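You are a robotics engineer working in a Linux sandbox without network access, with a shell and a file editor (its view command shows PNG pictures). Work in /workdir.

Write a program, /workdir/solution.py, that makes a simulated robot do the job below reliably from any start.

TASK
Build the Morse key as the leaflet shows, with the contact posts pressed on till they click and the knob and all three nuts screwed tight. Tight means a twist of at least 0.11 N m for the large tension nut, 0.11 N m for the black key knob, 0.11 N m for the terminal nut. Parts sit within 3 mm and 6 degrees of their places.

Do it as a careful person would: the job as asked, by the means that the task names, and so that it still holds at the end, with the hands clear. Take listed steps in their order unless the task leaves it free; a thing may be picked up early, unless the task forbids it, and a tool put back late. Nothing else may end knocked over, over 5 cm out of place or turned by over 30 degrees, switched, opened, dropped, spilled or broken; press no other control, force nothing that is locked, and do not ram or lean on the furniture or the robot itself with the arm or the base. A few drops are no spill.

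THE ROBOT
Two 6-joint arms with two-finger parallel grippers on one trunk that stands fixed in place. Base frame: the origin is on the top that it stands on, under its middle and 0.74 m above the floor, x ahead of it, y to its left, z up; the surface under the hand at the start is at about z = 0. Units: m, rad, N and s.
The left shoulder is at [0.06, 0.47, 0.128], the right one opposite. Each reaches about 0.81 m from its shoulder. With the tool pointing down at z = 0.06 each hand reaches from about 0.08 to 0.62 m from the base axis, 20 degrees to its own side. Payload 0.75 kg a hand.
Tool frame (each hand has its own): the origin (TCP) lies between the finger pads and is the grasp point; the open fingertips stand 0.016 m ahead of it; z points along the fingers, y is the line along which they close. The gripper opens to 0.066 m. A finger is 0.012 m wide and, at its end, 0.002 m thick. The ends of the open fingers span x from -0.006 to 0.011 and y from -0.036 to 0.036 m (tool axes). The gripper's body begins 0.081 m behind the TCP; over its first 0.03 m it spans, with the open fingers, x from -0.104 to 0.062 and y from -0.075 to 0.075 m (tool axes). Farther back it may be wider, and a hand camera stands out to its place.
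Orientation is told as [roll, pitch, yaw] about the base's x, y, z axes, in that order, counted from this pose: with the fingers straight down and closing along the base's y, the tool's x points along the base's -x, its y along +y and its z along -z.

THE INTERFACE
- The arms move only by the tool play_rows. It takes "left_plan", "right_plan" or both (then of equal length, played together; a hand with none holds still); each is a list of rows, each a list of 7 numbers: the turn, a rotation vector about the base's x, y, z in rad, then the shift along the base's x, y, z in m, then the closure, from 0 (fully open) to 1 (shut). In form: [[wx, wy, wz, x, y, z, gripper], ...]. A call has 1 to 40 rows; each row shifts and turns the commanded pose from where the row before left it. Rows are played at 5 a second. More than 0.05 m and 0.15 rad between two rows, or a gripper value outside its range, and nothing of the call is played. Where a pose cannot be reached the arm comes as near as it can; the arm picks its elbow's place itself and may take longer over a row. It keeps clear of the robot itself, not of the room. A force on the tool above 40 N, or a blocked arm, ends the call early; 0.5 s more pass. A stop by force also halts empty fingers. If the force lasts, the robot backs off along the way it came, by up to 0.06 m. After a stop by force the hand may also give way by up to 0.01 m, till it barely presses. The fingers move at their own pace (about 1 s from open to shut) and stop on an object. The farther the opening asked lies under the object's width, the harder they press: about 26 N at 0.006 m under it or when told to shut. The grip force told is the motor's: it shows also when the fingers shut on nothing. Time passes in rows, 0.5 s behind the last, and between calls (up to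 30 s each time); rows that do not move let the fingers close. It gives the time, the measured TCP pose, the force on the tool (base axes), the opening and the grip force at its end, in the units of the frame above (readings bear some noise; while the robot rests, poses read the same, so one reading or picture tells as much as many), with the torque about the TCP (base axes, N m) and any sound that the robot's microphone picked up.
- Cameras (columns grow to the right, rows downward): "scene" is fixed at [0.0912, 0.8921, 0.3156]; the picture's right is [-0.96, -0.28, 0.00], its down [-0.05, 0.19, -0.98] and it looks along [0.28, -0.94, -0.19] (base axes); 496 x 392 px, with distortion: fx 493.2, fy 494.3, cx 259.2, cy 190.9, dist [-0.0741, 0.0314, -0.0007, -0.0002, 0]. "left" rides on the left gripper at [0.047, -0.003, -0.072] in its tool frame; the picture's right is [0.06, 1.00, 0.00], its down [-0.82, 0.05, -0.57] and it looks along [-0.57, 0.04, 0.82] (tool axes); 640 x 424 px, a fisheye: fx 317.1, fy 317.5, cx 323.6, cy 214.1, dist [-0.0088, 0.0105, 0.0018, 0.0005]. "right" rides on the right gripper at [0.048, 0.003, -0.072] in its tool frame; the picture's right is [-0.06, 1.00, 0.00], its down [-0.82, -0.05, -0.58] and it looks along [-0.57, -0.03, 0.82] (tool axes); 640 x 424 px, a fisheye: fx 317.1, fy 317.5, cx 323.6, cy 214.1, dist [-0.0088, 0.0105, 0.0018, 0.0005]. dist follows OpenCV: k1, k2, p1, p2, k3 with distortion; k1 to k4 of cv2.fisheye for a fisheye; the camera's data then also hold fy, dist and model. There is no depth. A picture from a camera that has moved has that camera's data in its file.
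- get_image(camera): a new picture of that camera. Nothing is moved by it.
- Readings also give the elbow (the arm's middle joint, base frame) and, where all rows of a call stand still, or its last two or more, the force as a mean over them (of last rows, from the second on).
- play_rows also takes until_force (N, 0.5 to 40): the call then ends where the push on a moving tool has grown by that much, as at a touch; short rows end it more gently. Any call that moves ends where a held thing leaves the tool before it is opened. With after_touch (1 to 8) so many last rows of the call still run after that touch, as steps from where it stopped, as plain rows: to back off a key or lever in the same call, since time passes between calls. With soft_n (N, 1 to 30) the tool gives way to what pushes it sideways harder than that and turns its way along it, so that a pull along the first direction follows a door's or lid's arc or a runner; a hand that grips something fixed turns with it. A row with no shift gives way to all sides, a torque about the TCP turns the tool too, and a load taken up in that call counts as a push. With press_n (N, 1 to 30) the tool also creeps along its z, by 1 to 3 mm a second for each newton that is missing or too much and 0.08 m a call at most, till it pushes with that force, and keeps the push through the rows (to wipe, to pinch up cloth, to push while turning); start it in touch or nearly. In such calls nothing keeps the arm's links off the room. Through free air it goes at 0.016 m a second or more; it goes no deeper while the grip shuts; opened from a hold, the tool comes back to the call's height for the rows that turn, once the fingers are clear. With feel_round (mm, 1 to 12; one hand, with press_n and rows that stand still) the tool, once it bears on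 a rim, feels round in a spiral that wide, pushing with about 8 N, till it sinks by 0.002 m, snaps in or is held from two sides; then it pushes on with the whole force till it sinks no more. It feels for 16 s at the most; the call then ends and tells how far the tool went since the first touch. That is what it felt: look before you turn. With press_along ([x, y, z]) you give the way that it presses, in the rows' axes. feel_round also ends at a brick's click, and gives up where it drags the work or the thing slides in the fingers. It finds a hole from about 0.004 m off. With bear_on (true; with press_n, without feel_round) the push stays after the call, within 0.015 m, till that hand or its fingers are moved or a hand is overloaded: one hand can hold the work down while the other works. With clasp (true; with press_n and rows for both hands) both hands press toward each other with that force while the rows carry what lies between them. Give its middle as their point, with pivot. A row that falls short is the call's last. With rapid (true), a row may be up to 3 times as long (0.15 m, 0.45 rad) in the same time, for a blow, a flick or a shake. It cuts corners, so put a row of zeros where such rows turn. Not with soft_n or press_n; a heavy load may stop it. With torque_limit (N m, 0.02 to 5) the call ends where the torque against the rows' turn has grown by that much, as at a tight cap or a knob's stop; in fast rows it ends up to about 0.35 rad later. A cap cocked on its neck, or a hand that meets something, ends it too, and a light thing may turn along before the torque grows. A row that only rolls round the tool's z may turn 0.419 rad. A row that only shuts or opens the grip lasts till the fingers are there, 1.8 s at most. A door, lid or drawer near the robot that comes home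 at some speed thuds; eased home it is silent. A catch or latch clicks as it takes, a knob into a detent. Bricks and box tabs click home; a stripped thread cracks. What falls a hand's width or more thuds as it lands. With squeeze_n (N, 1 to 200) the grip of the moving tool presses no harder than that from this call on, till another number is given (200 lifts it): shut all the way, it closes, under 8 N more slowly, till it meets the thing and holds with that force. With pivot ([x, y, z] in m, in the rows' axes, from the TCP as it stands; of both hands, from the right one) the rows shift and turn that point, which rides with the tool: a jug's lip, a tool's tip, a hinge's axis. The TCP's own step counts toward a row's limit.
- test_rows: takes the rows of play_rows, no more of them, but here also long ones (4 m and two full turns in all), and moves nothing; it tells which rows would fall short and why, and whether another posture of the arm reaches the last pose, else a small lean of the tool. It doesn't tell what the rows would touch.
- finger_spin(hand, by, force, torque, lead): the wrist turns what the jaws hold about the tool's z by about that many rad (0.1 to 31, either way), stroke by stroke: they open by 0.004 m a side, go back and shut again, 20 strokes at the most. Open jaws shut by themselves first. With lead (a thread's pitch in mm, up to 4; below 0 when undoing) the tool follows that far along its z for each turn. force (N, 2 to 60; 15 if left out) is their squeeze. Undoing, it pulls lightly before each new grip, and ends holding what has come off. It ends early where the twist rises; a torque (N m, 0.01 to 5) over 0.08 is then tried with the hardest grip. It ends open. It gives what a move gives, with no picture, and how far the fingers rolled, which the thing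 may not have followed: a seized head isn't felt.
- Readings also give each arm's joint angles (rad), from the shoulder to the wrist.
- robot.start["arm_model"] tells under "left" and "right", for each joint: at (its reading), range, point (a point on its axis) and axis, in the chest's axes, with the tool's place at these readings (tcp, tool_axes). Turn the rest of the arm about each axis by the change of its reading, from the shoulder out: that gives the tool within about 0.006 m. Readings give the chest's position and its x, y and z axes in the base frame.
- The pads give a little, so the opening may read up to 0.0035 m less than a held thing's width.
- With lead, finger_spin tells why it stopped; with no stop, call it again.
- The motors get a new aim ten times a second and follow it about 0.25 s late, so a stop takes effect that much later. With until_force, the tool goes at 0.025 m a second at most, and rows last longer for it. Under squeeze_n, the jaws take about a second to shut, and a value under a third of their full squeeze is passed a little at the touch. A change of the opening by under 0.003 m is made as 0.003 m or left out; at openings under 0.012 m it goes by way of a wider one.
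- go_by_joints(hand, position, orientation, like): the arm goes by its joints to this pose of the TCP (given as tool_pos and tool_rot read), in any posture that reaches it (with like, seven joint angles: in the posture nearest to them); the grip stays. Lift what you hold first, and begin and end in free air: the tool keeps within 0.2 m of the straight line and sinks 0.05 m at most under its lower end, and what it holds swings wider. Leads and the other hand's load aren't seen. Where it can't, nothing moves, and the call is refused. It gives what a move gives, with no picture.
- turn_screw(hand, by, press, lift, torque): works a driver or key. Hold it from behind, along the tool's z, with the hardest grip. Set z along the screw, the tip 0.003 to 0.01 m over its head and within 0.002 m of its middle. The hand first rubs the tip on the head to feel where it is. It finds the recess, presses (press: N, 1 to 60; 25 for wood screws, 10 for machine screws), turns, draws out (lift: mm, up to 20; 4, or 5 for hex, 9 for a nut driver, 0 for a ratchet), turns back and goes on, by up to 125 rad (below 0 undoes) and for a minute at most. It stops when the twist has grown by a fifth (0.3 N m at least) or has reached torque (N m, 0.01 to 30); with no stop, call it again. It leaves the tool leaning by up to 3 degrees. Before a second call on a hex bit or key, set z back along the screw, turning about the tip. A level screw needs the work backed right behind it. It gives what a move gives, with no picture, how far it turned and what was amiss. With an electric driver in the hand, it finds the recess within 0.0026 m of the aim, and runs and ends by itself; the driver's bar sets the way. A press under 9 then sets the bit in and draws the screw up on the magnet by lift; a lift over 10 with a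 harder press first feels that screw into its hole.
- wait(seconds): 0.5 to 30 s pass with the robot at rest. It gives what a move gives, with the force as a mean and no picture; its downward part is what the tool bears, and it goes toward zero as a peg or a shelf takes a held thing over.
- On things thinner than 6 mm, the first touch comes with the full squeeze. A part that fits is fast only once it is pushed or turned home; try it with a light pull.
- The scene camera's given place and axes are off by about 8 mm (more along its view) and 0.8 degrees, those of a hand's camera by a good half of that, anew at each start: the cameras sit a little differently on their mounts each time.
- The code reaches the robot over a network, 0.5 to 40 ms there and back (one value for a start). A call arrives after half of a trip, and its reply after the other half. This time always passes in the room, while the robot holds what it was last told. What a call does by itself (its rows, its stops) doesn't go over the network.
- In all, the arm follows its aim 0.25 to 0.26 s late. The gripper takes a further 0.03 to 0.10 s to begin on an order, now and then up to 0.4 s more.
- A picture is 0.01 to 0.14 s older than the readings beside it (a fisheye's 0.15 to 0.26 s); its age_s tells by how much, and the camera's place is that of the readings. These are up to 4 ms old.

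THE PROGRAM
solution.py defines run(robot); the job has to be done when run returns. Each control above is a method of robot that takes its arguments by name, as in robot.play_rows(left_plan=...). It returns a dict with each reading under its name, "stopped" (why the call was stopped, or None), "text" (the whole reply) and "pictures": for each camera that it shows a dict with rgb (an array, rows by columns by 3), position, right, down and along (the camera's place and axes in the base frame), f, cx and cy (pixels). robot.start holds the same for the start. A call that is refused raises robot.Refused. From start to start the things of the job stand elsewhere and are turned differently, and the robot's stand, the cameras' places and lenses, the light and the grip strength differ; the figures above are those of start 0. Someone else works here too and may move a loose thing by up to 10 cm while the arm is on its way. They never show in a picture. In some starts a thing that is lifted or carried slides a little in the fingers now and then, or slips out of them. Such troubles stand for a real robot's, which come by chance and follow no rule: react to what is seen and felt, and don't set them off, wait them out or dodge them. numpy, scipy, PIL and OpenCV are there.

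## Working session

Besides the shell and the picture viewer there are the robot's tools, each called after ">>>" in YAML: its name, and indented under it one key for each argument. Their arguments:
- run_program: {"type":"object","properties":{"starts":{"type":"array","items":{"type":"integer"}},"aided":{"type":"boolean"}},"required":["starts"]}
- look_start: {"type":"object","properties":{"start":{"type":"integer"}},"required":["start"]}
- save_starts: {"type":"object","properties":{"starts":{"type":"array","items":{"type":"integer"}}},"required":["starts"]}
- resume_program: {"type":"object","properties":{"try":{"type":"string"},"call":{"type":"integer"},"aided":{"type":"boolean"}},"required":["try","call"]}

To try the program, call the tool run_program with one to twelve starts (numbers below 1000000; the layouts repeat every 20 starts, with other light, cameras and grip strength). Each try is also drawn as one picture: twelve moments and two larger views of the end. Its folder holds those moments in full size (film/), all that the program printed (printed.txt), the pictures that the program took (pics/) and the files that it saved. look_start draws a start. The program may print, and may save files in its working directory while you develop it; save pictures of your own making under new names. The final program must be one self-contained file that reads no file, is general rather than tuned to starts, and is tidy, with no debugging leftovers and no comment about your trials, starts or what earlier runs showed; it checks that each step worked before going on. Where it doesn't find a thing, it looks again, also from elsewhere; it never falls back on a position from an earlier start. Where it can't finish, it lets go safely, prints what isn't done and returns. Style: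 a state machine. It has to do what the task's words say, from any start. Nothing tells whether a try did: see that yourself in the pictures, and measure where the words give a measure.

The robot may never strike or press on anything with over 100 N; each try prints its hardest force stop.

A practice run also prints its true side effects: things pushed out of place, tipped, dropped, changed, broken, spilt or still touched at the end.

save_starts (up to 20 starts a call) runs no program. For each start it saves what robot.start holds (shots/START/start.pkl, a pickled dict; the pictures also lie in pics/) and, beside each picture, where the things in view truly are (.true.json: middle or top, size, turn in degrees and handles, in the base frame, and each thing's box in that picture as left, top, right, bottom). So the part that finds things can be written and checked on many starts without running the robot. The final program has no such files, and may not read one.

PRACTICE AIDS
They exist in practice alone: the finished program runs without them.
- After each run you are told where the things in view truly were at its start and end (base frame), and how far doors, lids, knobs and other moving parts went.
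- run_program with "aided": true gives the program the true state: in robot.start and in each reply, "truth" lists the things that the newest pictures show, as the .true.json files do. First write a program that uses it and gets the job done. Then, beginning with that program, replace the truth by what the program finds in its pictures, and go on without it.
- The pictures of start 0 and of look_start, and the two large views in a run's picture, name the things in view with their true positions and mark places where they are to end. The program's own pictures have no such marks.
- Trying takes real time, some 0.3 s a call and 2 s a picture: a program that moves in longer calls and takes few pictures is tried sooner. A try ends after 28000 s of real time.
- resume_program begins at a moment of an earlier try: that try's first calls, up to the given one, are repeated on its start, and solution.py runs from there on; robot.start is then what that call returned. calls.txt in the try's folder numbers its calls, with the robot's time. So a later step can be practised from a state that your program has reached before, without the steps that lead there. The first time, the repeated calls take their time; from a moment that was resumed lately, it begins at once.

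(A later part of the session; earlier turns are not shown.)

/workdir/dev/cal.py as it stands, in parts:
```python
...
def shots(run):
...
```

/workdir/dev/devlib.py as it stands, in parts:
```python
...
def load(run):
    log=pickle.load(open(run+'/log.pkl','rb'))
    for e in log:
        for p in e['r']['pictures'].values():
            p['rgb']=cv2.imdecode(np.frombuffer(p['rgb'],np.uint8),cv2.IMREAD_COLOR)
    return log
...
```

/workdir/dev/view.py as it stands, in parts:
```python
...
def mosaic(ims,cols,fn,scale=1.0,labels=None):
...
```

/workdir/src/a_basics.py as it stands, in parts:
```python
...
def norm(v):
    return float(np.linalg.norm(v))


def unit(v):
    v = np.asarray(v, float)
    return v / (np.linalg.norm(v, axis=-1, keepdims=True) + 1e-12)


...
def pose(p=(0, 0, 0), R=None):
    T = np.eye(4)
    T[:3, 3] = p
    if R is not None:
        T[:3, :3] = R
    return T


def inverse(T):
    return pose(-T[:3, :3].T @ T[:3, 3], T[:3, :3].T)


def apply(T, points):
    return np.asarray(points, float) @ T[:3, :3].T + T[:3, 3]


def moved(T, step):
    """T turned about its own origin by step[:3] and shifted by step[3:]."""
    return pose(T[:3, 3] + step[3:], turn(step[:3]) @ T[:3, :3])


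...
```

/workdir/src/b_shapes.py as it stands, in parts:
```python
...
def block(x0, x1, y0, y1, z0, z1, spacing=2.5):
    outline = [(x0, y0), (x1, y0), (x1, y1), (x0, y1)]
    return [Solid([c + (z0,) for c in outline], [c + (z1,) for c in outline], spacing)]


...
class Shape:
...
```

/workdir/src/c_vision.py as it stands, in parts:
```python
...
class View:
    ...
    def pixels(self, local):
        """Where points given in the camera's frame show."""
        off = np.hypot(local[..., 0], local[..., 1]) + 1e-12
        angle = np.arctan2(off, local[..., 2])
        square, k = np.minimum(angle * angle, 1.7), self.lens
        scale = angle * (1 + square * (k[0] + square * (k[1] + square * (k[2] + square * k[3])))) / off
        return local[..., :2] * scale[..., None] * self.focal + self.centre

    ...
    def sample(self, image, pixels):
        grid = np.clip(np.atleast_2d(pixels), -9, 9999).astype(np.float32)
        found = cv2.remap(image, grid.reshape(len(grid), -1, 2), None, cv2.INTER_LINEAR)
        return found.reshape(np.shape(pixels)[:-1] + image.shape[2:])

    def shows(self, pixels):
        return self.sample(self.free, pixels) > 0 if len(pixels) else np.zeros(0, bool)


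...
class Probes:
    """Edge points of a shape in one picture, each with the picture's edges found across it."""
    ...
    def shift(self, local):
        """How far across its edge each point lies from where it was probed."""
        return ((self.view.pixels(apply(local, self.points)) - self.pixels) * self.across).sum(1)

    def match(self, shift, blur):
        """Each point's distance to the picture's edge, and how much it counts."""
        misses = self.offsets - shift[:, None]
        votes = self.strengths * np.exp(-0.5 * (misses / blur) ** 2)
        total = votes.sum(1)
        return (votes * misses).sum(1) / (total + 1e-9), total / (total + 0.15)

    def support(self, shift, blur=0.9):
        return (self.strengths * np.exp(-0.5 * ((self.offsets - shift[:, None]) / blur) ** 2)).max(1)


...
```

```bash
cd /workdir; cat dev/lib.py dev/devlib.py dev/view.py dev/cal.py tmp/g.py; cat solution.py
```

```text
"""Loads all src modules into one namespace (as the built solution has them)."""
import glob,os
os.environ.setdefault('OPENBLAS_NUM_THREADS','1')
for _f in sorted(glob.glob('/workdir/src/*.py')):
    exec(compile(open(_f).read(),_f,'exec'),globals())
np.set_printoptions(precision=2,suppress=True,linewidth=200)
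def draw(view,items,scale=2,crop=None,rot=False):
    """items: (shape, pose in camera frame[, colour])"""
    im=cv2.resize(view.rgb,None,fx=scale,fy=scale,interpolation=cv2.INTER_CUBIC)
    for it in items:
        sh,L=it[:2]; col=it[2] if len(it)>2 else (255,0,255)
        idx=sh.seen_from(inverse(L)[:3,3]); uv=view.pixels(apply(L,sh.edges[idx,0]))
        for u in uv[view.shows(uv)]:
            cv2.circle(im,tuple(np.round(((u+0.5)*scale-0.5)*8).astype(int)),7,col,-1,cv2.LINE_AA,3)
    if crop is not None:
        c,w=crop; im=cv2.getRectSubPix(im,(int(2*w*scale),)*2,tuple(float(x) for x in (np.array(c)+0.5)*scale))
    return im[::-1,::-1].copy() if rot else im
"""Development helpers: a logging wrapper and plain motion."""
import numpy as np, time, pickle, cv2
from scipy.spatial.transform import Rotation as Rot
R0=np.diag([-1.,1.,-1.])
def rot(v): return Rot.from_rotvec(v).as_matrix()
def logr(R): return Rot.from_matrix(R).as_rotvec()
def pose(r,h):
    return np.array(r[h+'_tool_pos'],float), Rot.from_euler('xyz',r[h+'_tool_rot']).as_matrix()@R0
def ori(yaw=0,lean=0,side=0):
    """yaw about z; lean>0: fingers point toward the view's far side."""
    return rot([0,0,yaw])@rot([0,-lean,0])@rot([side,0,0])@R0
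class Logged:
    def __init__(s,robot):
        s._r=robot; s.start=robot.start; s.Refused=robot.Refused; s.log=[]; s.tag=''
        s._add('start',{},robot.start,0)
    def _add(s,name,kw,r,dt):
        q={k:v for k,v in r.items() if k not in('pictures',)}
        q['pictures']={c:{a:(cv2.imencode('.png',b,[cv2.IMWRITE_PNG_COMPRESSION,1])[1].tobytes() if a=='rgb' else b) for a,b in p.items()} for c,p in r['pictures'].items()}
        s.log.append(dict(name=name,kw=kw,r=q,dt=dt,tag=s.tag))
    def __getattr__(s,name):
        f=getattr(s._r,name)
        def g(**kw):
            t=time.time(); r=f(**kw); s._add(name,kw,r,time.time()-t); return r
        return g
    def save(s,fn='log.pkl'):
        pickle.dump(s.log,open(fn,'wb'))
def load(run):
    log=pickle.load(open(run+'/log.pkl','rb'))
    for e in log:
        for p in e['r']['pictures'].values():
            p['rgb']=cv2.imdecode(np.frombuffer(p['rgb'],np.uint8),cv2.IMREAD_COLOR)
    return log
class Hand:
    def __init__(s,robot,h):
        s.robot=robot; s.h=h; s.r=robot.start; s.cp,s.cR=pose(s.r,h); s.g=0.0
    @property
    def p(s): return pose(s.r,s.h)[0]
    @property
    def R(s): return pose(s.r,s.h)[1]
    def play(s,rows,**kw):
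        s.r=s.robot.play_rows(**{s.h+'_plan':[[float(x) for x in r] for r in rows]},**kw); return s.r
    def go(s,p,R=None,g=None,step=0.04,rest=0,**kw):
        if g is not None: s.g=g
        p0,Ra=s.p,s.R
        if R is None: R=Ra
        w=logr(R@Ra.T); d=np.array(p)-p0
        n=int(max(1,np.ceil(np.linalg.norm(d)/step),np.ceil(np.linalg.norm(w)/0.14)))
        return s.play([list(w/n)+list(d/n)+[s.g]]*n+[[0]*6+[s.g]]*rest,**kw)
    def grip(s,g,**kw):
        s.g=g; return s.play([[0]*6+[g]],**kw)
    def pic(s):
        return s.robot.get_image(camera=s.h)
def things(r,name): return [t for t in r['truth'] if t['name']==name]
def proj(p,P):
    R=np.array([p['right'],p['down'],p['along']]); X=(np.asarray(P,float)-p['position'])@R.T
    r=np.hypot(X[...,0],X[...,1])+1e-12; th=np.arctan2(r,X[...,2]); k=p['dist']; t2=th*th
    d=th*(1+t2*(k[0]+t2*(k[1]+t2*(k[2]+t2*k[3]))))/r
    return np.stack([p['f']*d*X[...,0]+p['cx'],p['fy']*d*X[...,1]+p['cy']],-1)
import numpy as np, cv2
def mosaic(ims,cols,fn,scale=1.0,labels=None):
    ims=[cv2.resize(i,None,fx=scale,fy=scale,interpolation=cv2.INTER_CUBIC if scale>1 else cv2.INTER_AREA) if scale!=1 else i.copy() for i in ims]
    h=max(i.shape[0] for i in ims); w=max(i.shape[1] for i in ims)
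    rows=-(-len(ims)//cols); W=np.zeros((rows*h,cols*w,3),np.uint8)
    for k,i in enumerate(ims):
        i=np.ascontiguousarray(i)
        cv2.putText(i,str(labels[k] if labels else k),(3,14),0,0.5,(255,255,0),1,cv2.LINE_AA)
        W[k//cols*h:k//cols*h+i.shape[0],k%cols*w:k%cols*w+i.shape[1]]=i
    cv2.imwrite(fn,W[...,::-1])
from lib import *
from devlib import load
import pickle
NOM=pickle.load(open('/workdir/tmp/mount.pkl','rb'))
def toolpose(r,h): return pose(r[h+'_tool_pos'],Rotation.from_euler('xyz',r[h+'_tool_rot']).as_matrix()@TOOL_DOWN)
def fit_mount(h,V):
    def chosen(sh):
        e=sh.edges; return (np.arange(len(e))<len(sh.solids[0].edges))&(e[:,0,2]>-0.045)&((e[:,0,0]<0)|(e[:,0,2]>-0.026))
    place=lambda x:[inverse(moved(NOM[h],x))@pose(Y*side*gap/2) for v,gap in V for side in(-1,1)]
    probe=lambda poses,span:[Probes(v,FINGERS[side],poses[2*k+j],span,darker_inside,chosen=chosen(FINGERS[side])) for k,(v,gap) in enumerate(V) for j,side in enumerate((-1,1))]
    x,cov,s=adjust(probe,place,np.zeros(6),np.array([.5*DEG]*3+[5*MM]*3),(45,20,8,3))
    return moved(NOM[h],x),np.concatenate(s).mean()
def mask_fingers(v,mount,gap):
    for side in(-1,1):
        L=inverse(mount)@pose(Y*side*gap/2)
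        for s in FINGERS[side].solids:
            cv2.fillConvexPoly(v.free,cv2.convexHull(np.round(v.pixels(apply(L,s.edges[:,0]))).astype(np.int32)),0)
    v.free=cv2.erode(v.free,np.ones((5,5),np.uint8))
def shots(run):
    log=load(run); last=log[0]['r']; out=[]
    base=[t for t in last['truth'] if t['name']=='morse key base'][0]['centre']
    for i,e in enumerate(log):
        if 'clock' in e['r']: last=e['r']
        for h,p in e['r']['pictures'].items():
            if h!='scene': out.append(dict(run=run,i=i,h=h,view=View(p),gap=last[h+'_finger_gap'],q=np.array(last[h+'_joint angles']),tool=toolpose(last,h),tag=e['tag'],truth=e['r'].get('truth'),kit=np.array([base[0],base[1],0]),force=last[h+'_ft_force'],torque=last[h+'_torque']))
    for h in('left','right'):
        S=[s for s in out if s['h']==h]
        m,sup=fit_mount(h,[(s['view'],s['gap']) for s in S[:3]+S[-3:]])
        for s in S: s['mount']=m; mask_fingers(s['view'],m,s['gap']); s['told_tool']=s['view'].told@inverse(NOM[h])
    return out,log[0]['r']
import sys; sys.path.insert(0,'/workdir/dev')
from cal import *; from view import *
import time
BOARD=Shape(block(-140,140,-300,300,0,10,6)); BASE=Shape(block(-78,78,-52,52,10,26,3))
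res=[];ims=[]
for run in ['runs/004_start1','runs/004_start12','runs/004_start16','runs/004_start8']+[f'runs/005_start{s}' for s in(3,2,12,18,4,8)]:
    S,st=shots(run); t0=time.time()
    for s in S:
        v=s['view']; K=pose(s['kit'])
        place=lambda x:[inverse(moved(s['told_tool'],x)@s['mount'])@K]*2
        probe=lambda P,span:[Probes(v,BOARD,P[0],span,greener_outside,[(BASE,P[0])]),Probes(v,BASE,P[1],span,darker_inside)]
        x,cov,sup=adjust(probe,place,np.zeros(6),np.array([3*DEG]*3+[8*MM]*3),(60,25,10,4))
        s.update(x=x,cov=cov,sup=sup)
        if run=='runs/004_start1' and s['i'] in(10,14,26,22): ims.append(draw(v,[(BOARD,place(x)[0]),(BASE,place(x)[0])],1.5))
        if run in('runs/004_start1','runs/005_start18') and s['i']%2==0: print(s['i'],s['h'],s['told_tool'][:3,3]*1000,x*np.r_[[1/DEG]*3,[1000]*3],np.sqrt(np.diag(cov))*np.r_[[1/DEG]*3,[1000]*3],[(len(a),round(a.mean(),2) if len(a) else 0) for a in sup])
        res.append({k:a for k,a in s.items() if k!='view'})
    print(run,(time.time()-t0)/len(S))
pickle.dump(res,open('tmp/reg.pkl','wb')); mosaic(ims,2,'tmp/m0.png')
import sys; sys.path.insert(0,'/workdir/dev')
from devlib import *
import os
def run(robot):
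    t0=time.time()
    robot=Logged(robot)
    try: body(robot)
    finally: robot.save(); print('real',time.time()-t0)
def body(robot):
    T=[t for t in robot.start['truth'] if 'size' in t and t['name'] not in('beige job board','morse key leaflet')]
    b=np.array(things(robot.start,'morse key base')[0]['centre'])
    for h,sg in(('right',-1),('left',1)):
        H=Hand(robot,h); H.go([0.25,sg*0.35,0.22],ori())
        if h=='right': Rr=H
        else: L=H
    for H,sg in((Rr,-1),(L,1)):
        sh=np.array([0.06,sg*0.47])
        for t in T:
            c=np.array(t['centre'])
            if c[1]*sg<0: continue
            robot.tag=t['name']+str(t['centre'])
            a=np.arctan2(*(c[:2]-sh)[::-1])
            views=[(0,0.0),(0.9,0.35),(-0.9,0.35)] if c[0]>0.4 else [(0,0.0),(0.5*a,0.4),(a,0.55)]
            for yaw,lean in views:
                if t['name']=='morse key base':
                    lean+=0.1
                R=ori(yaw,lean)
                near=np.linalg.norm(c[:2]-b[:2])<0.12
                d=0.135 if t['name'] in('brass key lever','morse key base') or near else 0.115
                cam=np.array([0.047,0,-0.072]); ray=np.array([-0.30,0,0.954])
                p=c-R@(cam+ray*d)
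                p[2]=max(p[2],0.10 if t['name']=='morse key base' else 0.062)
                H.go([p[0],p[1],0.12],R); H.go(p,R,rest=1); H.pic(); H.go([H.p[0],H.p[1],0.12])
        H.go([0.25,sg*0.35,0.2],ori())
```

View /workdir/tmp/m0.png

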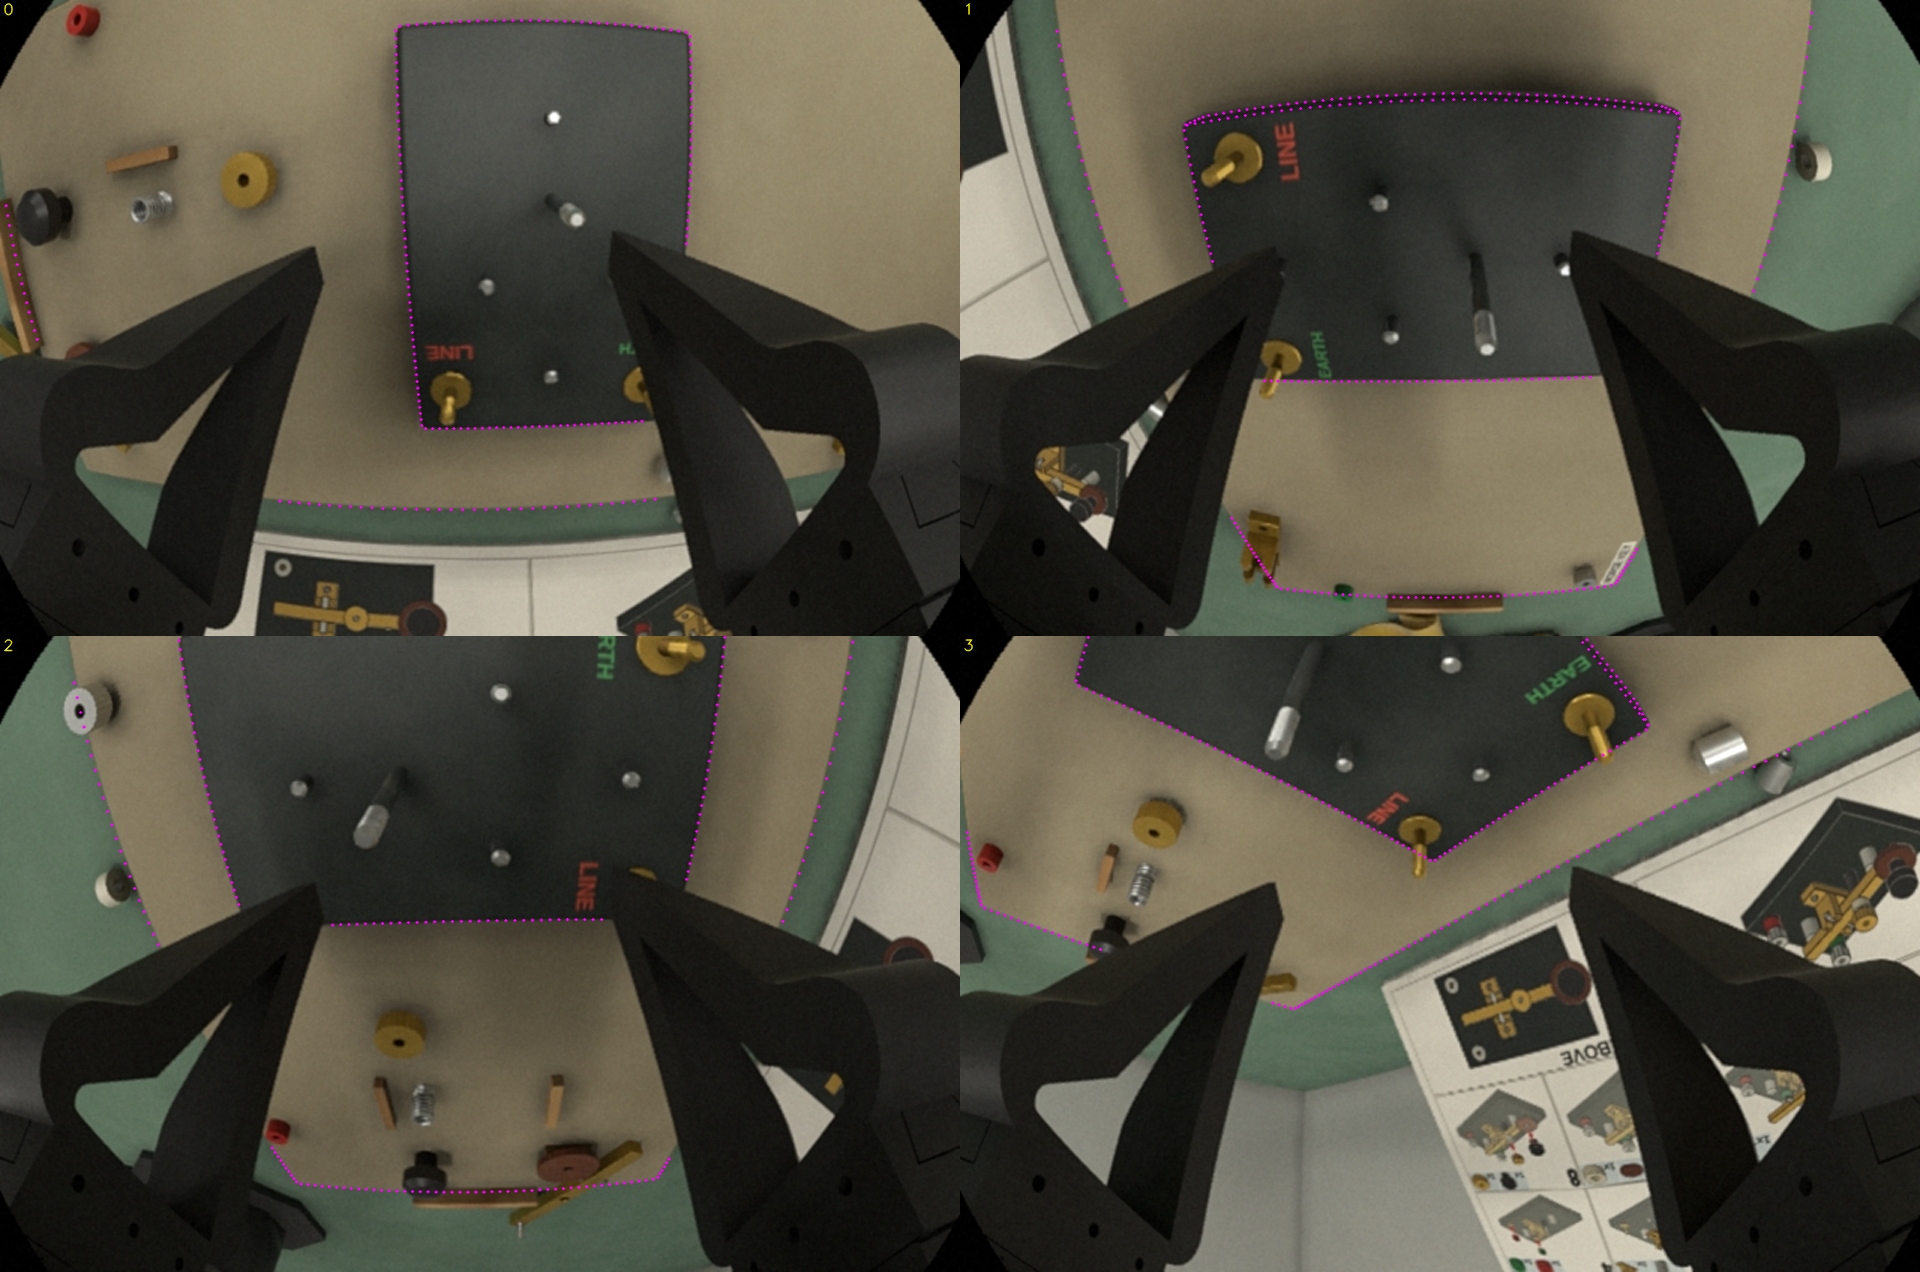

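View /workdir/tmp/leaf2.png

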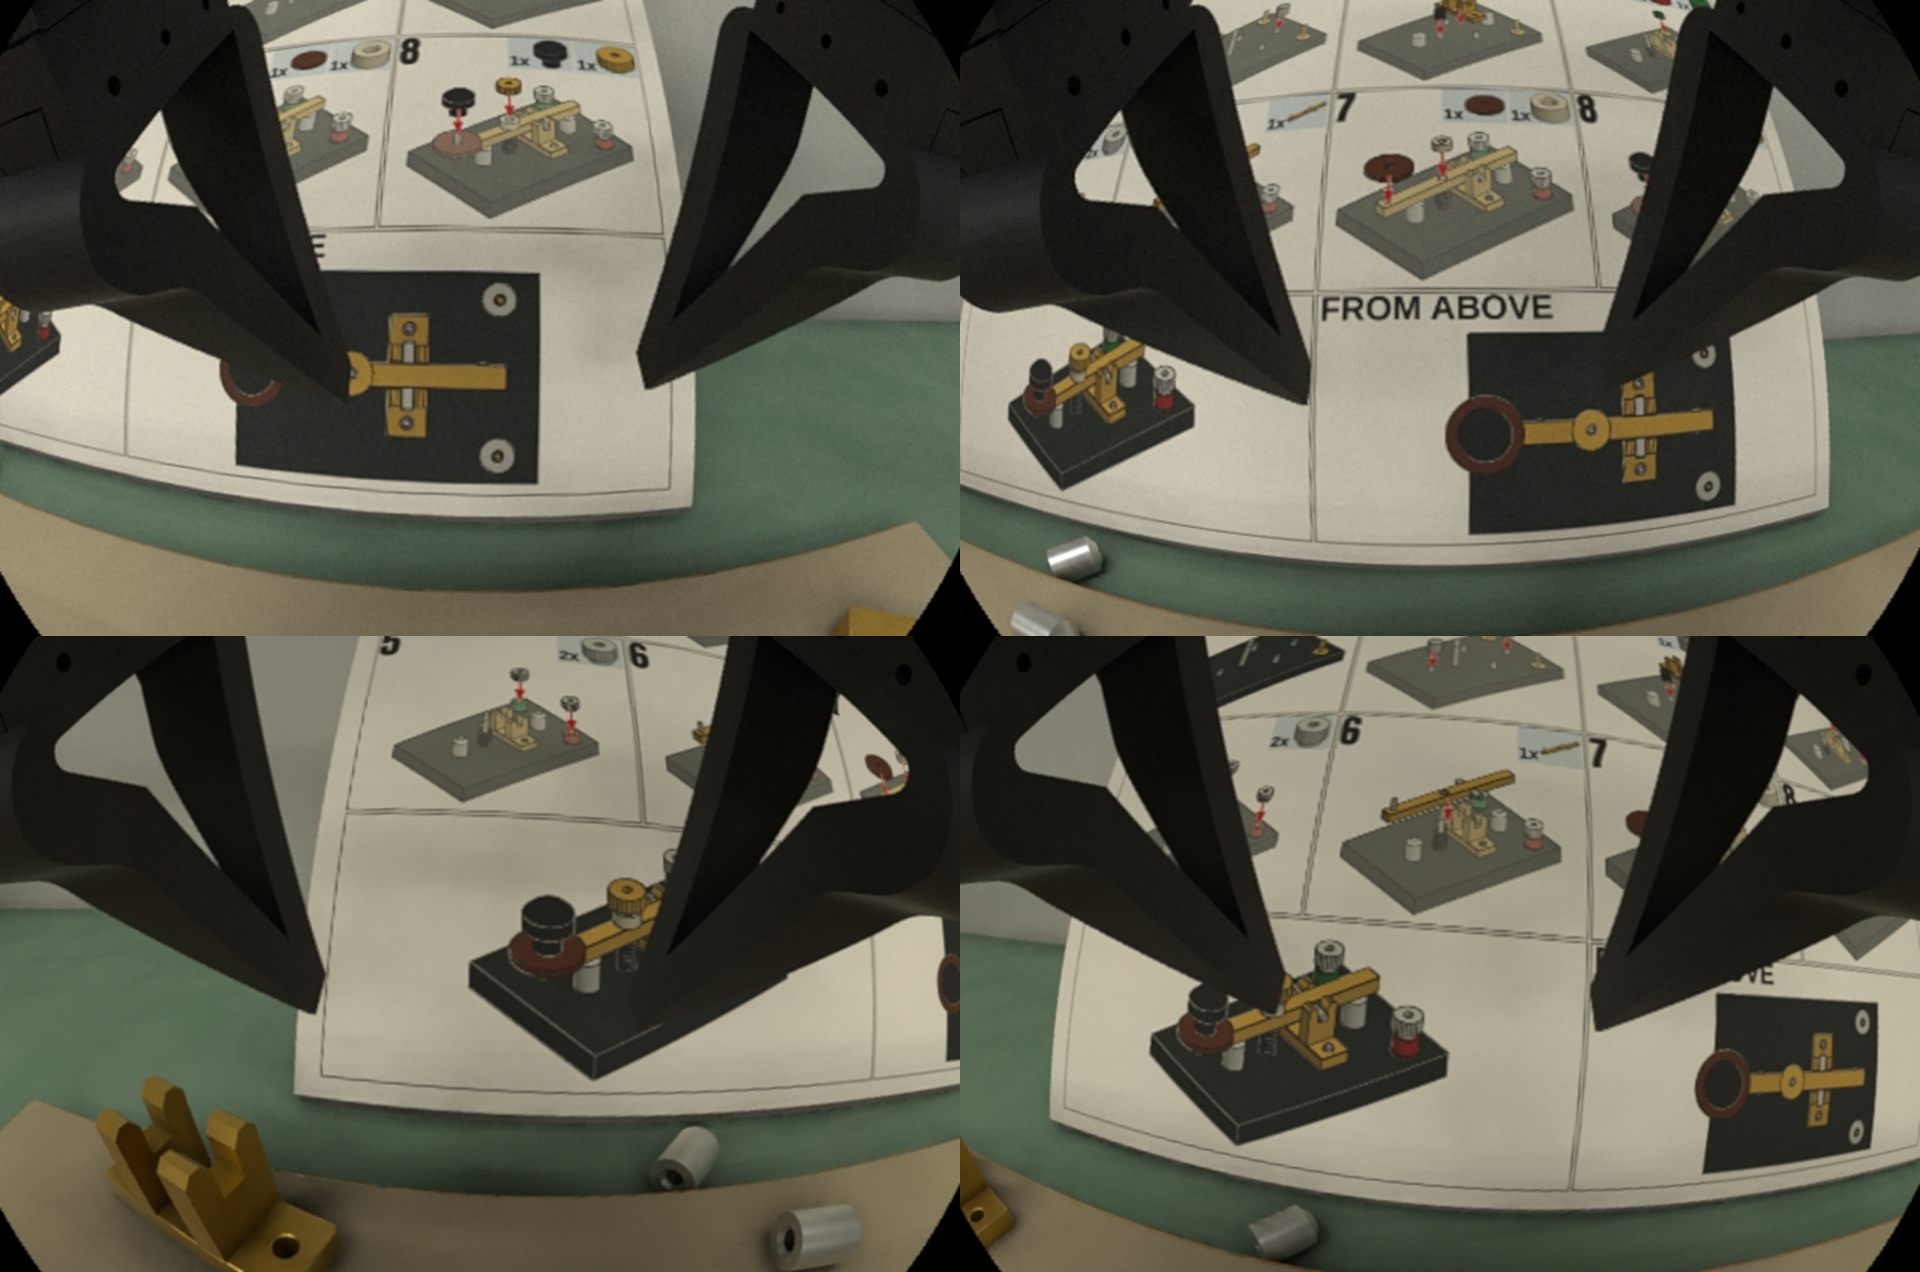

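```bash
cd /workdir; python -c "
import json,glob
for f in sorted(glob.glob('shots/1/pics/*.true.json')):
    d=json.load(open(f)); print(f)
    for t in (d if isinstance(d,list) else d.get('things',d)): print('  ',t)
" | cut -c1-260; ls runs/005_start3; cat runs/005_start3/calls.txt | head -20
```

```text
shots/1/pics/000_left.true.json
   {'name': 'brass bearing cradle', 'centre': [0.438, 0.136, 0.027], 'size': [0.06, 0.02, 0.033], 'yaw': 74.0, 'tilt': 0, 'foot_top_z': [0.01, 0.043], 'box': [383, 156, 441, 199]}
   {'name': 'coil spring', 'centre': [0.297, -0.236, 0.02], 'size': [0.012, 0.012, 0.02], 'yaw': 11.0, 'tilt': 0, 'foot_top_z': [0.01, 0.03], 'box': [50, 41, 73, 62]}
   {'name': 'brass key lever', 'centre': [0.388, -0.361, 0.022], 'size': [0.034, 0.14, 0.024], 'yaw': -32.0, 'tilt': 0, 'foot_top_z': [0.01, 0.034], 'box': [-23, 87, 65, 174]}
   {'name': 'white bush', 'centre': [0.165, -0.109, 0.007], 'size': [0.016, 0.016, 0.008], 'yaw': 104.0, 'tilt': 90, 'foot_top_z': [-0.003, 0.018], 'box': [149, -113, 181, -89]}
   {'name': 'brown finger plate', 'centre': [0.38, -0.31, 0.02], 'size': [0.04, 0.04, 0.004], 'yaw': -90.0, 'tilt': 0, 'foot_top_z': [0.018, 0.023], 'box': [22, 107, 52, 148]}
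   {'name': 'green collar', 'centre': [0.398, 0.213, 0.015], 'size': [0.015, 0.015, 0.01], 'yaw': -169.0, 'tilt': 0, 'foot_top_z': [0.01, 0.02], 'box': [481, 138, 499, 156]}
   {'name': 'red collar', 'centre': [0.199, -0.28, 0.015], 'size': [0.015, 0.015, 0.01], 'yaw': -31.0, 'tilt': 0, 'foot_top_z': [0.01, 0.02], 'box': [16, -41, 46, -8]}
   {'name': 'contact post', 'centre': [0.433, -0.002, 0.017], 'size': [0.014, 0.014, 0.02], 'yaw': -95.0, 'tilt': 91, 'foot_top_z': [0.01, 0.024], 'box': [264, 155, 286, 172]}
   {'name': 'contact post', 'centre': [0.472, 0.018, 0.007], 'size': [0.014, 0.014, 0.02], 'yaw': -135.0, 'tilt': 90, 'foot_top_z': [-0.002, 0.016], 'box': [287, 184, 308, 203]}
   {'name': 'large tension nut', 'centre': [0.292, -0.185, 0.017], 'size': [0.022, 0.021, 0.013], 'yaw': 28.0, 'tilt': 0, 'foot_top_z': [0.01, 0.023], 'box': [80, 22, 111, 53]}
   {'name': 'black key knob', 'centre': [0.29, -0.31, 0.024], 'size': [0.027, 0.027, 0.028], 'yaw': -90.0, 'tilt': 0, 'foot_top_z': [0.01, 0.039], 'box': [0, 37, 37, 79]}
   {'name': 'terminal nut', 'centre': [0.193, -0.031, 0.017], 'size': [0.017, 0.016, 0.013], 'yaw': -147.0, 'tilt': 0, 'foot_top_z': [0.01, 0.023], 'box': [228, -104, 258, -79]}
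   {'name': 'terminal nut', 'centre': [0.217, 0.188, 0.017], 'size': [0.017, 0.016, 0.013], 'yaw': 117.0, 'tilt': 0, 'foot_top_z': [0.01, 0.023], 'box': [485, -52, 517, -23]}
   {'name': 'morse key base', 'centre': [0.32, -0.07, 0.043], 'size': [0.104, 0.156, 0.065], 'yaw': -90.0, 'tilt': 0, 'foot_top_z': [0.01, 0.075], 'box': [106, -49, 273, 146]}
   {'name': 'beige job board', 'centre': [0.32, -0.07, 0.012], 'size': [0.6, 0.28, 0.024], 'yaw': -90.0, 'tilt': 0, 'foot_top_z': [0.0, 0.024], 'box': [-40, -82, 594, 203]}
   {'name': 'morse key leaflet', 'centre': [0.589, -0.074, 0.133], 'size': [0.42, 0.193, 0.265], 'yaw': -90.0, 'tilt': 0, 'foot_top_z': [0.0, 0.265], 'box': [29, 196, 430, 492]}
shots/1/pics/000_right.true.json
   {'name': 'brass bearing cradle', 'centre': [0.438, 0.136, 0.027], 'size': [0.06, 0.02, 0.033], 'yaw': 74.0, 'tilt': 0, 'foot_top_z': [0.01, 0.043], 'box': [570, 156, 605, 186]}
   {'name': 'coil spring', 'centre': [0.297, -0.236, 0.02], 'size': [0.012, 0.012, 0.02], 'yaw': 11.0, 'tilt': 0, 'foot_top_z': [0.01, 0.03], 'box': [342, 31, 355, 44]}
   {'name': 'brass key lever', 'centre': [0.388, -0.361, 0.022], 'size': [0.034, 0.14, 0.024], 'yaw': -32.0, 'tilt': 0, 'foot_top_z': [0.01, 0.034], 'box': [180, 82, 294, 157]}
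   {'name': 'white bush', 'centre': [0.165, -0.109, 0.007], 'size': [0.016, 0.016, 0.008], 'yaw': 104.0, 'tilt': 90, 'foot_top_z': [-0.003, 0.018], 'box': [457, -76, 480, -58]}
   {'name': 'brown finger plate', 'centre': [0.38, -0.31, 0.02], 'size': [0.04, 0.04, 0.004], 'yaw': -90.0, 'tilt': 0, 'foot_top_z': [0.018, 0.023], 'box': [262, 94, 299, 131]}
   {'name': 'green collar', 'centre': [0.398, 0.213, 0.015], 'size': [0.015, 0.015, 0.01], 'yaw': -169.0, 'tilt': 0, 'foot_top_z': [0.01, 0.02], 'box': [618, 144, 629, 157]}
   {'name': 'red collar', 'centre': [0.199, -0.28, 0.015], 'size': [0.015, 0.015, 0.01], 'yaw': -31.0, 'tilt': 0, 'foot_top_z': [0.01, 0.02], 'box': [294, -61, 311, -45]}
   {'name': 'contact post', 'centre': [0.433, -0.002, 0.017], 'size': [0.014, 0.014, 0.02], 'yaw': -95.0, 'tilt': 91, 'foot_top_z': [0.01, 0.024], 'box': [512, 154, 529, 167]}
   {'name': 'contact post', 'centre': [0.472, 0.018, 0.007], 'size': [0.014, 0.014, 0.02], 'yaw': -135.0, 'tilt': 90, 'foot_top_z': [-0.002, 0.016], 'box': [513, 175, 528, 189]}
   {'name': 'large tension nut', 'centre': [0.292, -0.185, 0.017], 'size': [0.022, 0.021, 0.013], 'yaw': 28.0, 'tilt': 0, 'foot_top_z': [0.01, 0.023], 'box': [386, 23, 411, 46]}
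   {'name': 'black key knob', 'centre': [0.29, -0.31, 0.024], 'size': [0.027, 0.027, 0.028], 'yaw': -90.0, 'tilt': 0, 'foot_top_z': [0.01, 0.039], 'box': [258, 19, 289, 47]}
   {'name': 'terminal nut', 'centre': [0.193, -0.031, 0.017], 'size': [0.017, 0.016, 0.013], 'yaw': -147.0, 'tilt': 0, 'foot_top_z': [0.01, 0.023], 'box': [520, -41, 547, -16]}
   {'name': 'terminal nut', 'centre': [0.217, 0.188, 0.017], 'size': [0.017, 0.016, 0.013], 'yaw': 117.0, 'tilt': 0, 'foot_top_z': [0.01, 0.023], 'box': [636, 24, 657, 48]}
   {'name': 'morse key base', 'centre': [0.32, -0.07, 0.043], 'size': [0.104, 0.156, 0.065], 'yaw': -90.0, 'tilt': 0, 'foot_top_z': [0.01, 0.075], 'box': [425, -12, 567, 145]}
   {'name': 'beige job board', 'centre': [0.32, -0.07, 0.012], 'size': [0.6, 0.28, 0.024], 'yaw': -90.0, 'tilt': 0, 'foot_top_z': [0.0, 0.024], 'box': [183, -69, 687, 191]}
   {'name': 'morse key leaflet', 'centre': [0.589, -0.074, 0.133], 'size': [0.42, 0.193, 0.265], 'yaw': -90.0, 'tilt': 0, 'foot_top_z': [0.0, 0.265], 'box': [300, 190, 577, 437]}
shots/1/pics/000_scene.true.json
   {'name': 'brass bearing cradle', 'centre': [0.438, 0.136, 0.027], 'size': [0.06, 0.02, 0.033], 'yaw': 74.0, 'tilt': 0, 'foot_top_z': [0.01, 0.043], 'box': [146, 124, 172, 140]}
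   {'name': 'coil spring', 'centre': [0.297, -0.236, 0.02], 'size': [0.012, 0.012, 0.02], 'yaw': 11.0, 'tilt': 0, 'foot_top_z': [0.01, 0.03], 'box': [319, 173, 325, 181]}
   {'name': 'brass key lever', 'centre': [0.388, -0.361, 0.022], 'size': [0.034, 0.14, 0.024], 'yaw': -32.0, 'tilt': 0, 'foot_top_z': [0.01, 0.034], 'box': [341, 124, 397, 154]}
   {'name': 'white bush', 'centre': [0.165, -0.109, 0.007], 'size': [0.016, 0.016, 0.008], 'yaw': 104.0, 'tilt': 90, 'foot_top_z': [-0.003, 0.018], 'box': [267, 235, 276, 241]}
   {'name': 'brown finger plate', 'centre': [0.38, -0.31, 0.02], 'size': [0.04, 0.04, 0.004], 'yaw': -90.0, 'tilt': 0, 'foot_top_z': [0.018, 0.023], 'box': [340, 134, 357, 150]}
   {'name': 'green collar', 'centre': [0.398, 0.213, 0.015], 'size': [0.015, 0.015, 0.01], 'yaw': -169.0, 'tilt': 0, 'foot_top_z': [0.01, 0.02], 'box': [122, 147, 130, 155]}
   {'name': 'red collar', 'centre': [0.199, -0.28, 0.015], 'size': [0.015, 0.015, 0.01], 'yaw': -31.0, 'tilt': 0, 'foot_top_z': [0.01, 0.02], 'box': [343, 212, 351, 220]}
   {'name': 'contact post', 'centre': [0.433, -0.002, 0.017], 'size': [0.014, 0.014, 0.02], 'yaw': -95.0, 'tilt': 91, 'foot_top_z': [0.01, 0.024], 'box': [213, 128, 221, 134]}
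   {'name': 'contact post', 'centre': [0.472, 0.018, 0.007], 'size': [0.014, 0.014, 0.02], 'yaw': -135.0, 'tilt': 90, 'foot_top_z': [-0.002, 0.016]}
   {'name': 'large tension nut', 'centre': [0.292, -0.185, 0.017], 'size': [0.022, 0.021, 0.013], 'yaw': 28.0, 'tilt': 0, 'foot_top_z': [0.01, 0.023], 'box': [295, 175, 305, 186]}
   {'name': 'black key knob', 'centre': [0.29, -0.31, 0.024], 'size': [0.027, 0.027, 0.028], 'yaw': -90.0, 'tilt': 0, 'foot_top_z': [0.01, 0.039], 'box': [349, 169, 361, 182]}
   {'name': 'terminal nut', 'centre': [0.193, -0.031, 0.017], 'size': [0.017, 0.016, 0.013], 'yaw': -147.0, 'tilt': 0, 'foot_top_z': [0.01, 0.023], 'box': [231, 223, 239, 231]}
   {'name': 'terminal nut', 'centre': [0.217, 0.188, 0.017], 'size': [0.017, 0.016, 0.013], 'yaw': 117.0, 'tilt': 0, 'foot_top_z': [0.01, 0.023], 'box': [131, 219, 139, 228]}
   {'name': 'morse key base', 'centre': [0.32, -0.07, 0.043], 'size': [0.104, 0.156, 0.065], 'yaw': -90.0, 'tilt': 0, 'foot_top_z': [0.01, 0.075], 'box': [225, 139, 275, 206]}
   {'name': 'beige job board', 'centre': [0.32, -0.07, 0.012], 'size': [0.6, 0.28, 0.024], 'yaw': -90.0, 'tilt': 0, 'foot_top_z': [0.0, 0.024], 'box': [116, 115, 387, 243]}
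   {'name': 'morse key leaflet', 'centre': [0.589, -0.074, 0.133], 'size': [0.42, 0.193, 0.265], 'yaw': -90.0, 'tilt': 0, 'foot_top_z': [0.0, 0.265], 'box': [137, -17, 339, 115]}
calls.txt
film
film.png
log.pkl
pics
printed.txt
solution.py
1 1.7 s play_rows
2 3.8 s play_rows
3 6.4 s play_rows
4 7.1 s play_rows
5 7.1 s get_image
6 7.8 s play_rows
7 9.9 s play_rows
8 11.0 s play_rows
9 11.0 s get_image
10 11.9 s play_rows
11 14.4 s play_rows
12 15.1 s play_rows
13 15.1 s get_image
14 15.8 s play_rows
15 17.6 s play_rows
16 18.7 s play_rows
17 18.7 s get_image
18 19.4 s play_rows
19 21.0 s play_rows
20 22.1 s play_rows
```

```bash
cd /workdir; cat > dev/bundle.py <<'EOF'
"""Fit shape parameters together with the views' poses."""
from lib import *
def bundle(make,params,free,groups,spans=(6,4,3,3,2.5,2.5),verbose=True,pspread=2.0):
    """make(params)->list of (shape,contrast,screen indices[,chosen fn]); groups: dicts with place(x)->[pose per view], views, x, spread, centre"""
    params=dict(params); p0=dict(params)
    for span in spans:
        sh=make(params); nud=[make({**params,k:params[k]+1e-3}) for k in free]
        A=np.eye(len(free))/pspread**2; b=np.array([p0[k]-params[k] for k in free])/pspread**2; keep=[]
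        for g in groups:
            P=g['place'](g['x']); n=len(g['x']); NP=[g['place'](g['x']+1e-5*e) for e in np.eye(n)]
            J=[];K=[];M=[];W=[];S=[]
            for iv,v in enumerate(g['views']):
                for j,it in enumerate(sh):
                    s,con,scr=it[:3]
                    pr=Probes(v,s,P[iv],span,con,[(sh[k][0],P[iv]) for k in scr],it[3](s) if len(it)>3 else None)
                    if not len(pr.index): continue
                    J.append(np.stack([pr.shift(q[iv]) for q in NP],1)/1e-5)
                    cols=[]
                    for ns in nud:
                        e=ns[j][0].edges
                        cols.append(((v.pixels(apply(P[iv],e[pr.index,0]))-pr.pixels)*pr.across).sum(1)/1e-3 if len(e)==len(s.edges) else np.zeros(len(pr.index)))
                    K.append(np.stack(cols,1) if cols else np.zeros((len(pr.index),0)))
                    m,w=pr.match(np.zeros(len(pr.index)),max(.7,span*.35)); M.append(m);W.append(w);S.append(pr.support(np.zeros(len(pr.index))))
            if not J: continue
            J=np.vstack(J);K=np.vstack(K);M=np.concatenate(M);W=np.concatenate(W)
            pri=np.diag(1/np.square(g['spread']))
            H=(J.T*W)@J+pri; r=(J.T*W)@M+pri@(g.get('centre',0*g['x'])-g['x']); C=(J.T*W)@K; Hi=np.linalg.inv(H)
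            A+=(K.T*W)@K-C.T@Hi@C; b+=(K.T*W)@M-C.T@Hi@r; keep.append((g,Hi,r,C)); g['sup']=np.concatenate(S).mean(); g['cov']=Hi
        d=np.linalg.solve(A,b)*1.3 if len(free) else np.zeros(0)
        for g,Hi,r,C in keep: g['x']=g['x']+Hi@(r*1.3-C@d)
        for k,x in zip(free,d): params[k]+=x
    sd=np.sqrt(np.diag(np.linalg.inv(A))) if len(free) else []
    if verbose: print(' '.join(f'{k}={params[k]:.2f}({s:.2f})' for k,s in zip(free,sd)),'support %.3f'%np.mean([g['sup'] for g in groups if 'sup' in g]))
    return params
EOF
cat > tmp/h.py <<'EOF'
import sys; sys.path.insert(0,'/workdir/dev')
from cal import *; from view import *; from bundle import *
reg={(s['run'],s['i'],s['h']):s for s in pickle.load(open('tmp/reg.pkl','rb'))}
G=[]
for run in ['runs/004_start1','runs/004_start12','runs/004_start16','runs/004_start8']:
    S,st=shots(run)
    for s in S:
        r=reg[(run,s['i'],s['h'])]
        if len(r['sup'][1])>80 and r['sup'][1].mean()>.6:
            G.append(dict(views=[s['view']],x=r['x'],spread=np.array([3*DEG]*3+[8*MM]*3),place=lambda x,s=s:[inverse(moved(s['told_tool'],x)@s['mount'])@pose(s['kit'])],s=s))
print(len(G))
mk=lambda p:[(Shape(block(-p['bx'],p['bx'],-300,300,0,10,6)),greener_outside,[1]),(Shape(block(-p['ax'],p['ax'],-p['ay'],p['ay'],10,p['h'],3)),darker_inside,[])]
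p=bundle(mk,dict(bx=140,ax=78,ay=52,h=26),['h'],G)
p=bundle(mk,p,['h','ax','ay'],G)
ims=[]
xs=np.arange(-85,85,.2); ys=np.arange(-60,60,.2); 
for z in (p['h'],p['h']+8):
    pts=np.stack(list(np.meshgrid(xs,ys))+[np.full((len(ys),len(xs)),z)],-1)*MM
    st=[]
    for g in G[::2]:
        v=g['views'][0]; uv=v.pixels(apply(g['place'](g['x'])[0],pts)); c=v.sample(v.rgb,uv).astype(np.float32); c[~v.shows(uv)]=np.nan; st.append(c.astype(np.float16))
    im=np.nan_to_num(np.nanmedian(np.array(st),0)); im=np.clip(im.astype(float)*1.5,0,255).astype(np.uint8)
    for k in range(-80,81,10):
        for l in range(-50,51,10): im[int((l+60)*5),int((k+85)*5)]=(0,255,255)
    ims.append(im)
mosaic(ims,2,'tmp/m0.png')
pickle.dump([dict(view=g['views'][0],L=g['place'](g['x'])[0]) for g in G],open('tmp/baseviews.pkl','wb'))
EOF
sed -i 's/from lib import \*/from lib import */' dev/bundle.py; python tmp/h.py 2>&1 | tail
```

```text
76
h=26.68(0.04) support 0.756
h=28.07(0.11) ax=77.32(0.06) ay=51.26(0.04) support 0.764
```

View /workdir/tmp/m0.png

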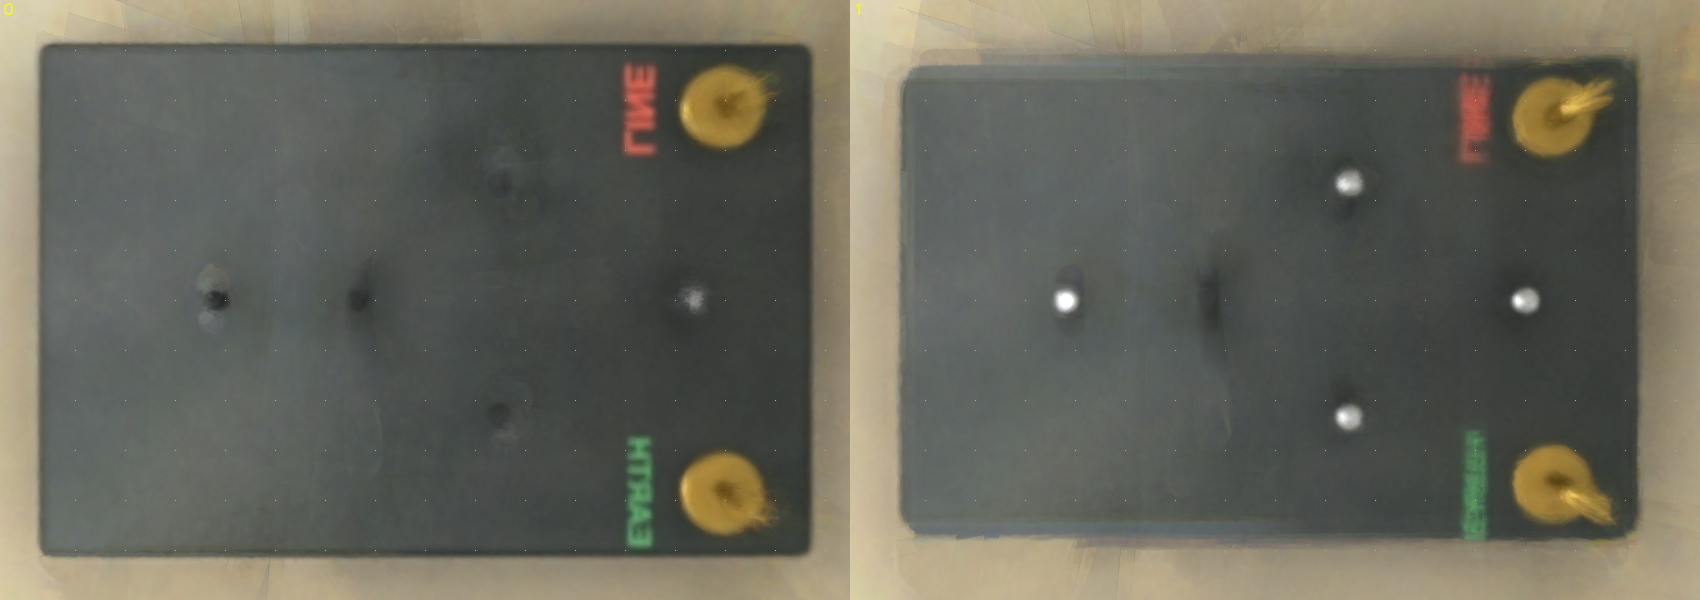

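```bash
cd /workdir; cat > tmp/i.py <<'EOF'
import sys; sys.path.insert(0,'/workdir/dev')
from cal import *; from view import *; from bundle import *
V=pickle.load(open('tmp/baseviews.pkl','rb'))
# side views of rod, pins, terminals, rectified on vertical planes facing the camera
def side(at,z0,z1,w,n=7,minang=35):
    C=[]
    for e in V:
        eye=inverse(e['L'])[:3,3]/MM; d=eye-np.r_[at,(z0+z1)/2]; el=math.degrees(math.atan2(d[2],np.hypot(*d[:2])))
        uv=e['view'].pixels(apply(e['L'],np.array([np.r_[at,z0],np.r_[at,z1]])*MM))
        if e['view'].shows(uv).all(): C.append((norm(d)/math.cos(el*DEG),e,d,el))
    C.sort(key=lambda c:c[0]); out=[]
    for _,e,d,el in C[:n]:
        a=unit(np.cross(Z,d)); u,z=np.meshgrid(np.arange(-w,w,.125),np.arange(z1,z0,-.125))
        pts=(np.r_[at,0]+u[...,None]*a+z[...,None]*Z)*MM
        im=cv2.remap(e['view'].rgb,e['view'].pixels(apply(e['L'],pts)).astype(np.float32),None,cv2.INTER_CUBIC)
        im=np.clip((im/255.)**.75*300,0,255).astype(np.uint8)
        for k in range(int(z0//5*5+5),z1,5): im[int((z1-k)*8),:8 if k%10 else 18]=(0,255,255)
        cv2.putText(im,'%d'%el,(22,14),0,.45,(255,0,255)); out.append(im)
    return out
r1=side((-13.4,0),20,80,9,5)+side((59.4,-38.6),20,80,9,2)+side((59.4,38.6),20,80,9,2)+side((-41.8,0),20,80,9,2)+side((14.8,23.4),20,80,9,2)
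mosaic(r1,13,'tmp/m0.png')
EOF
python tmp/i.py
```

```text
(no output)
```

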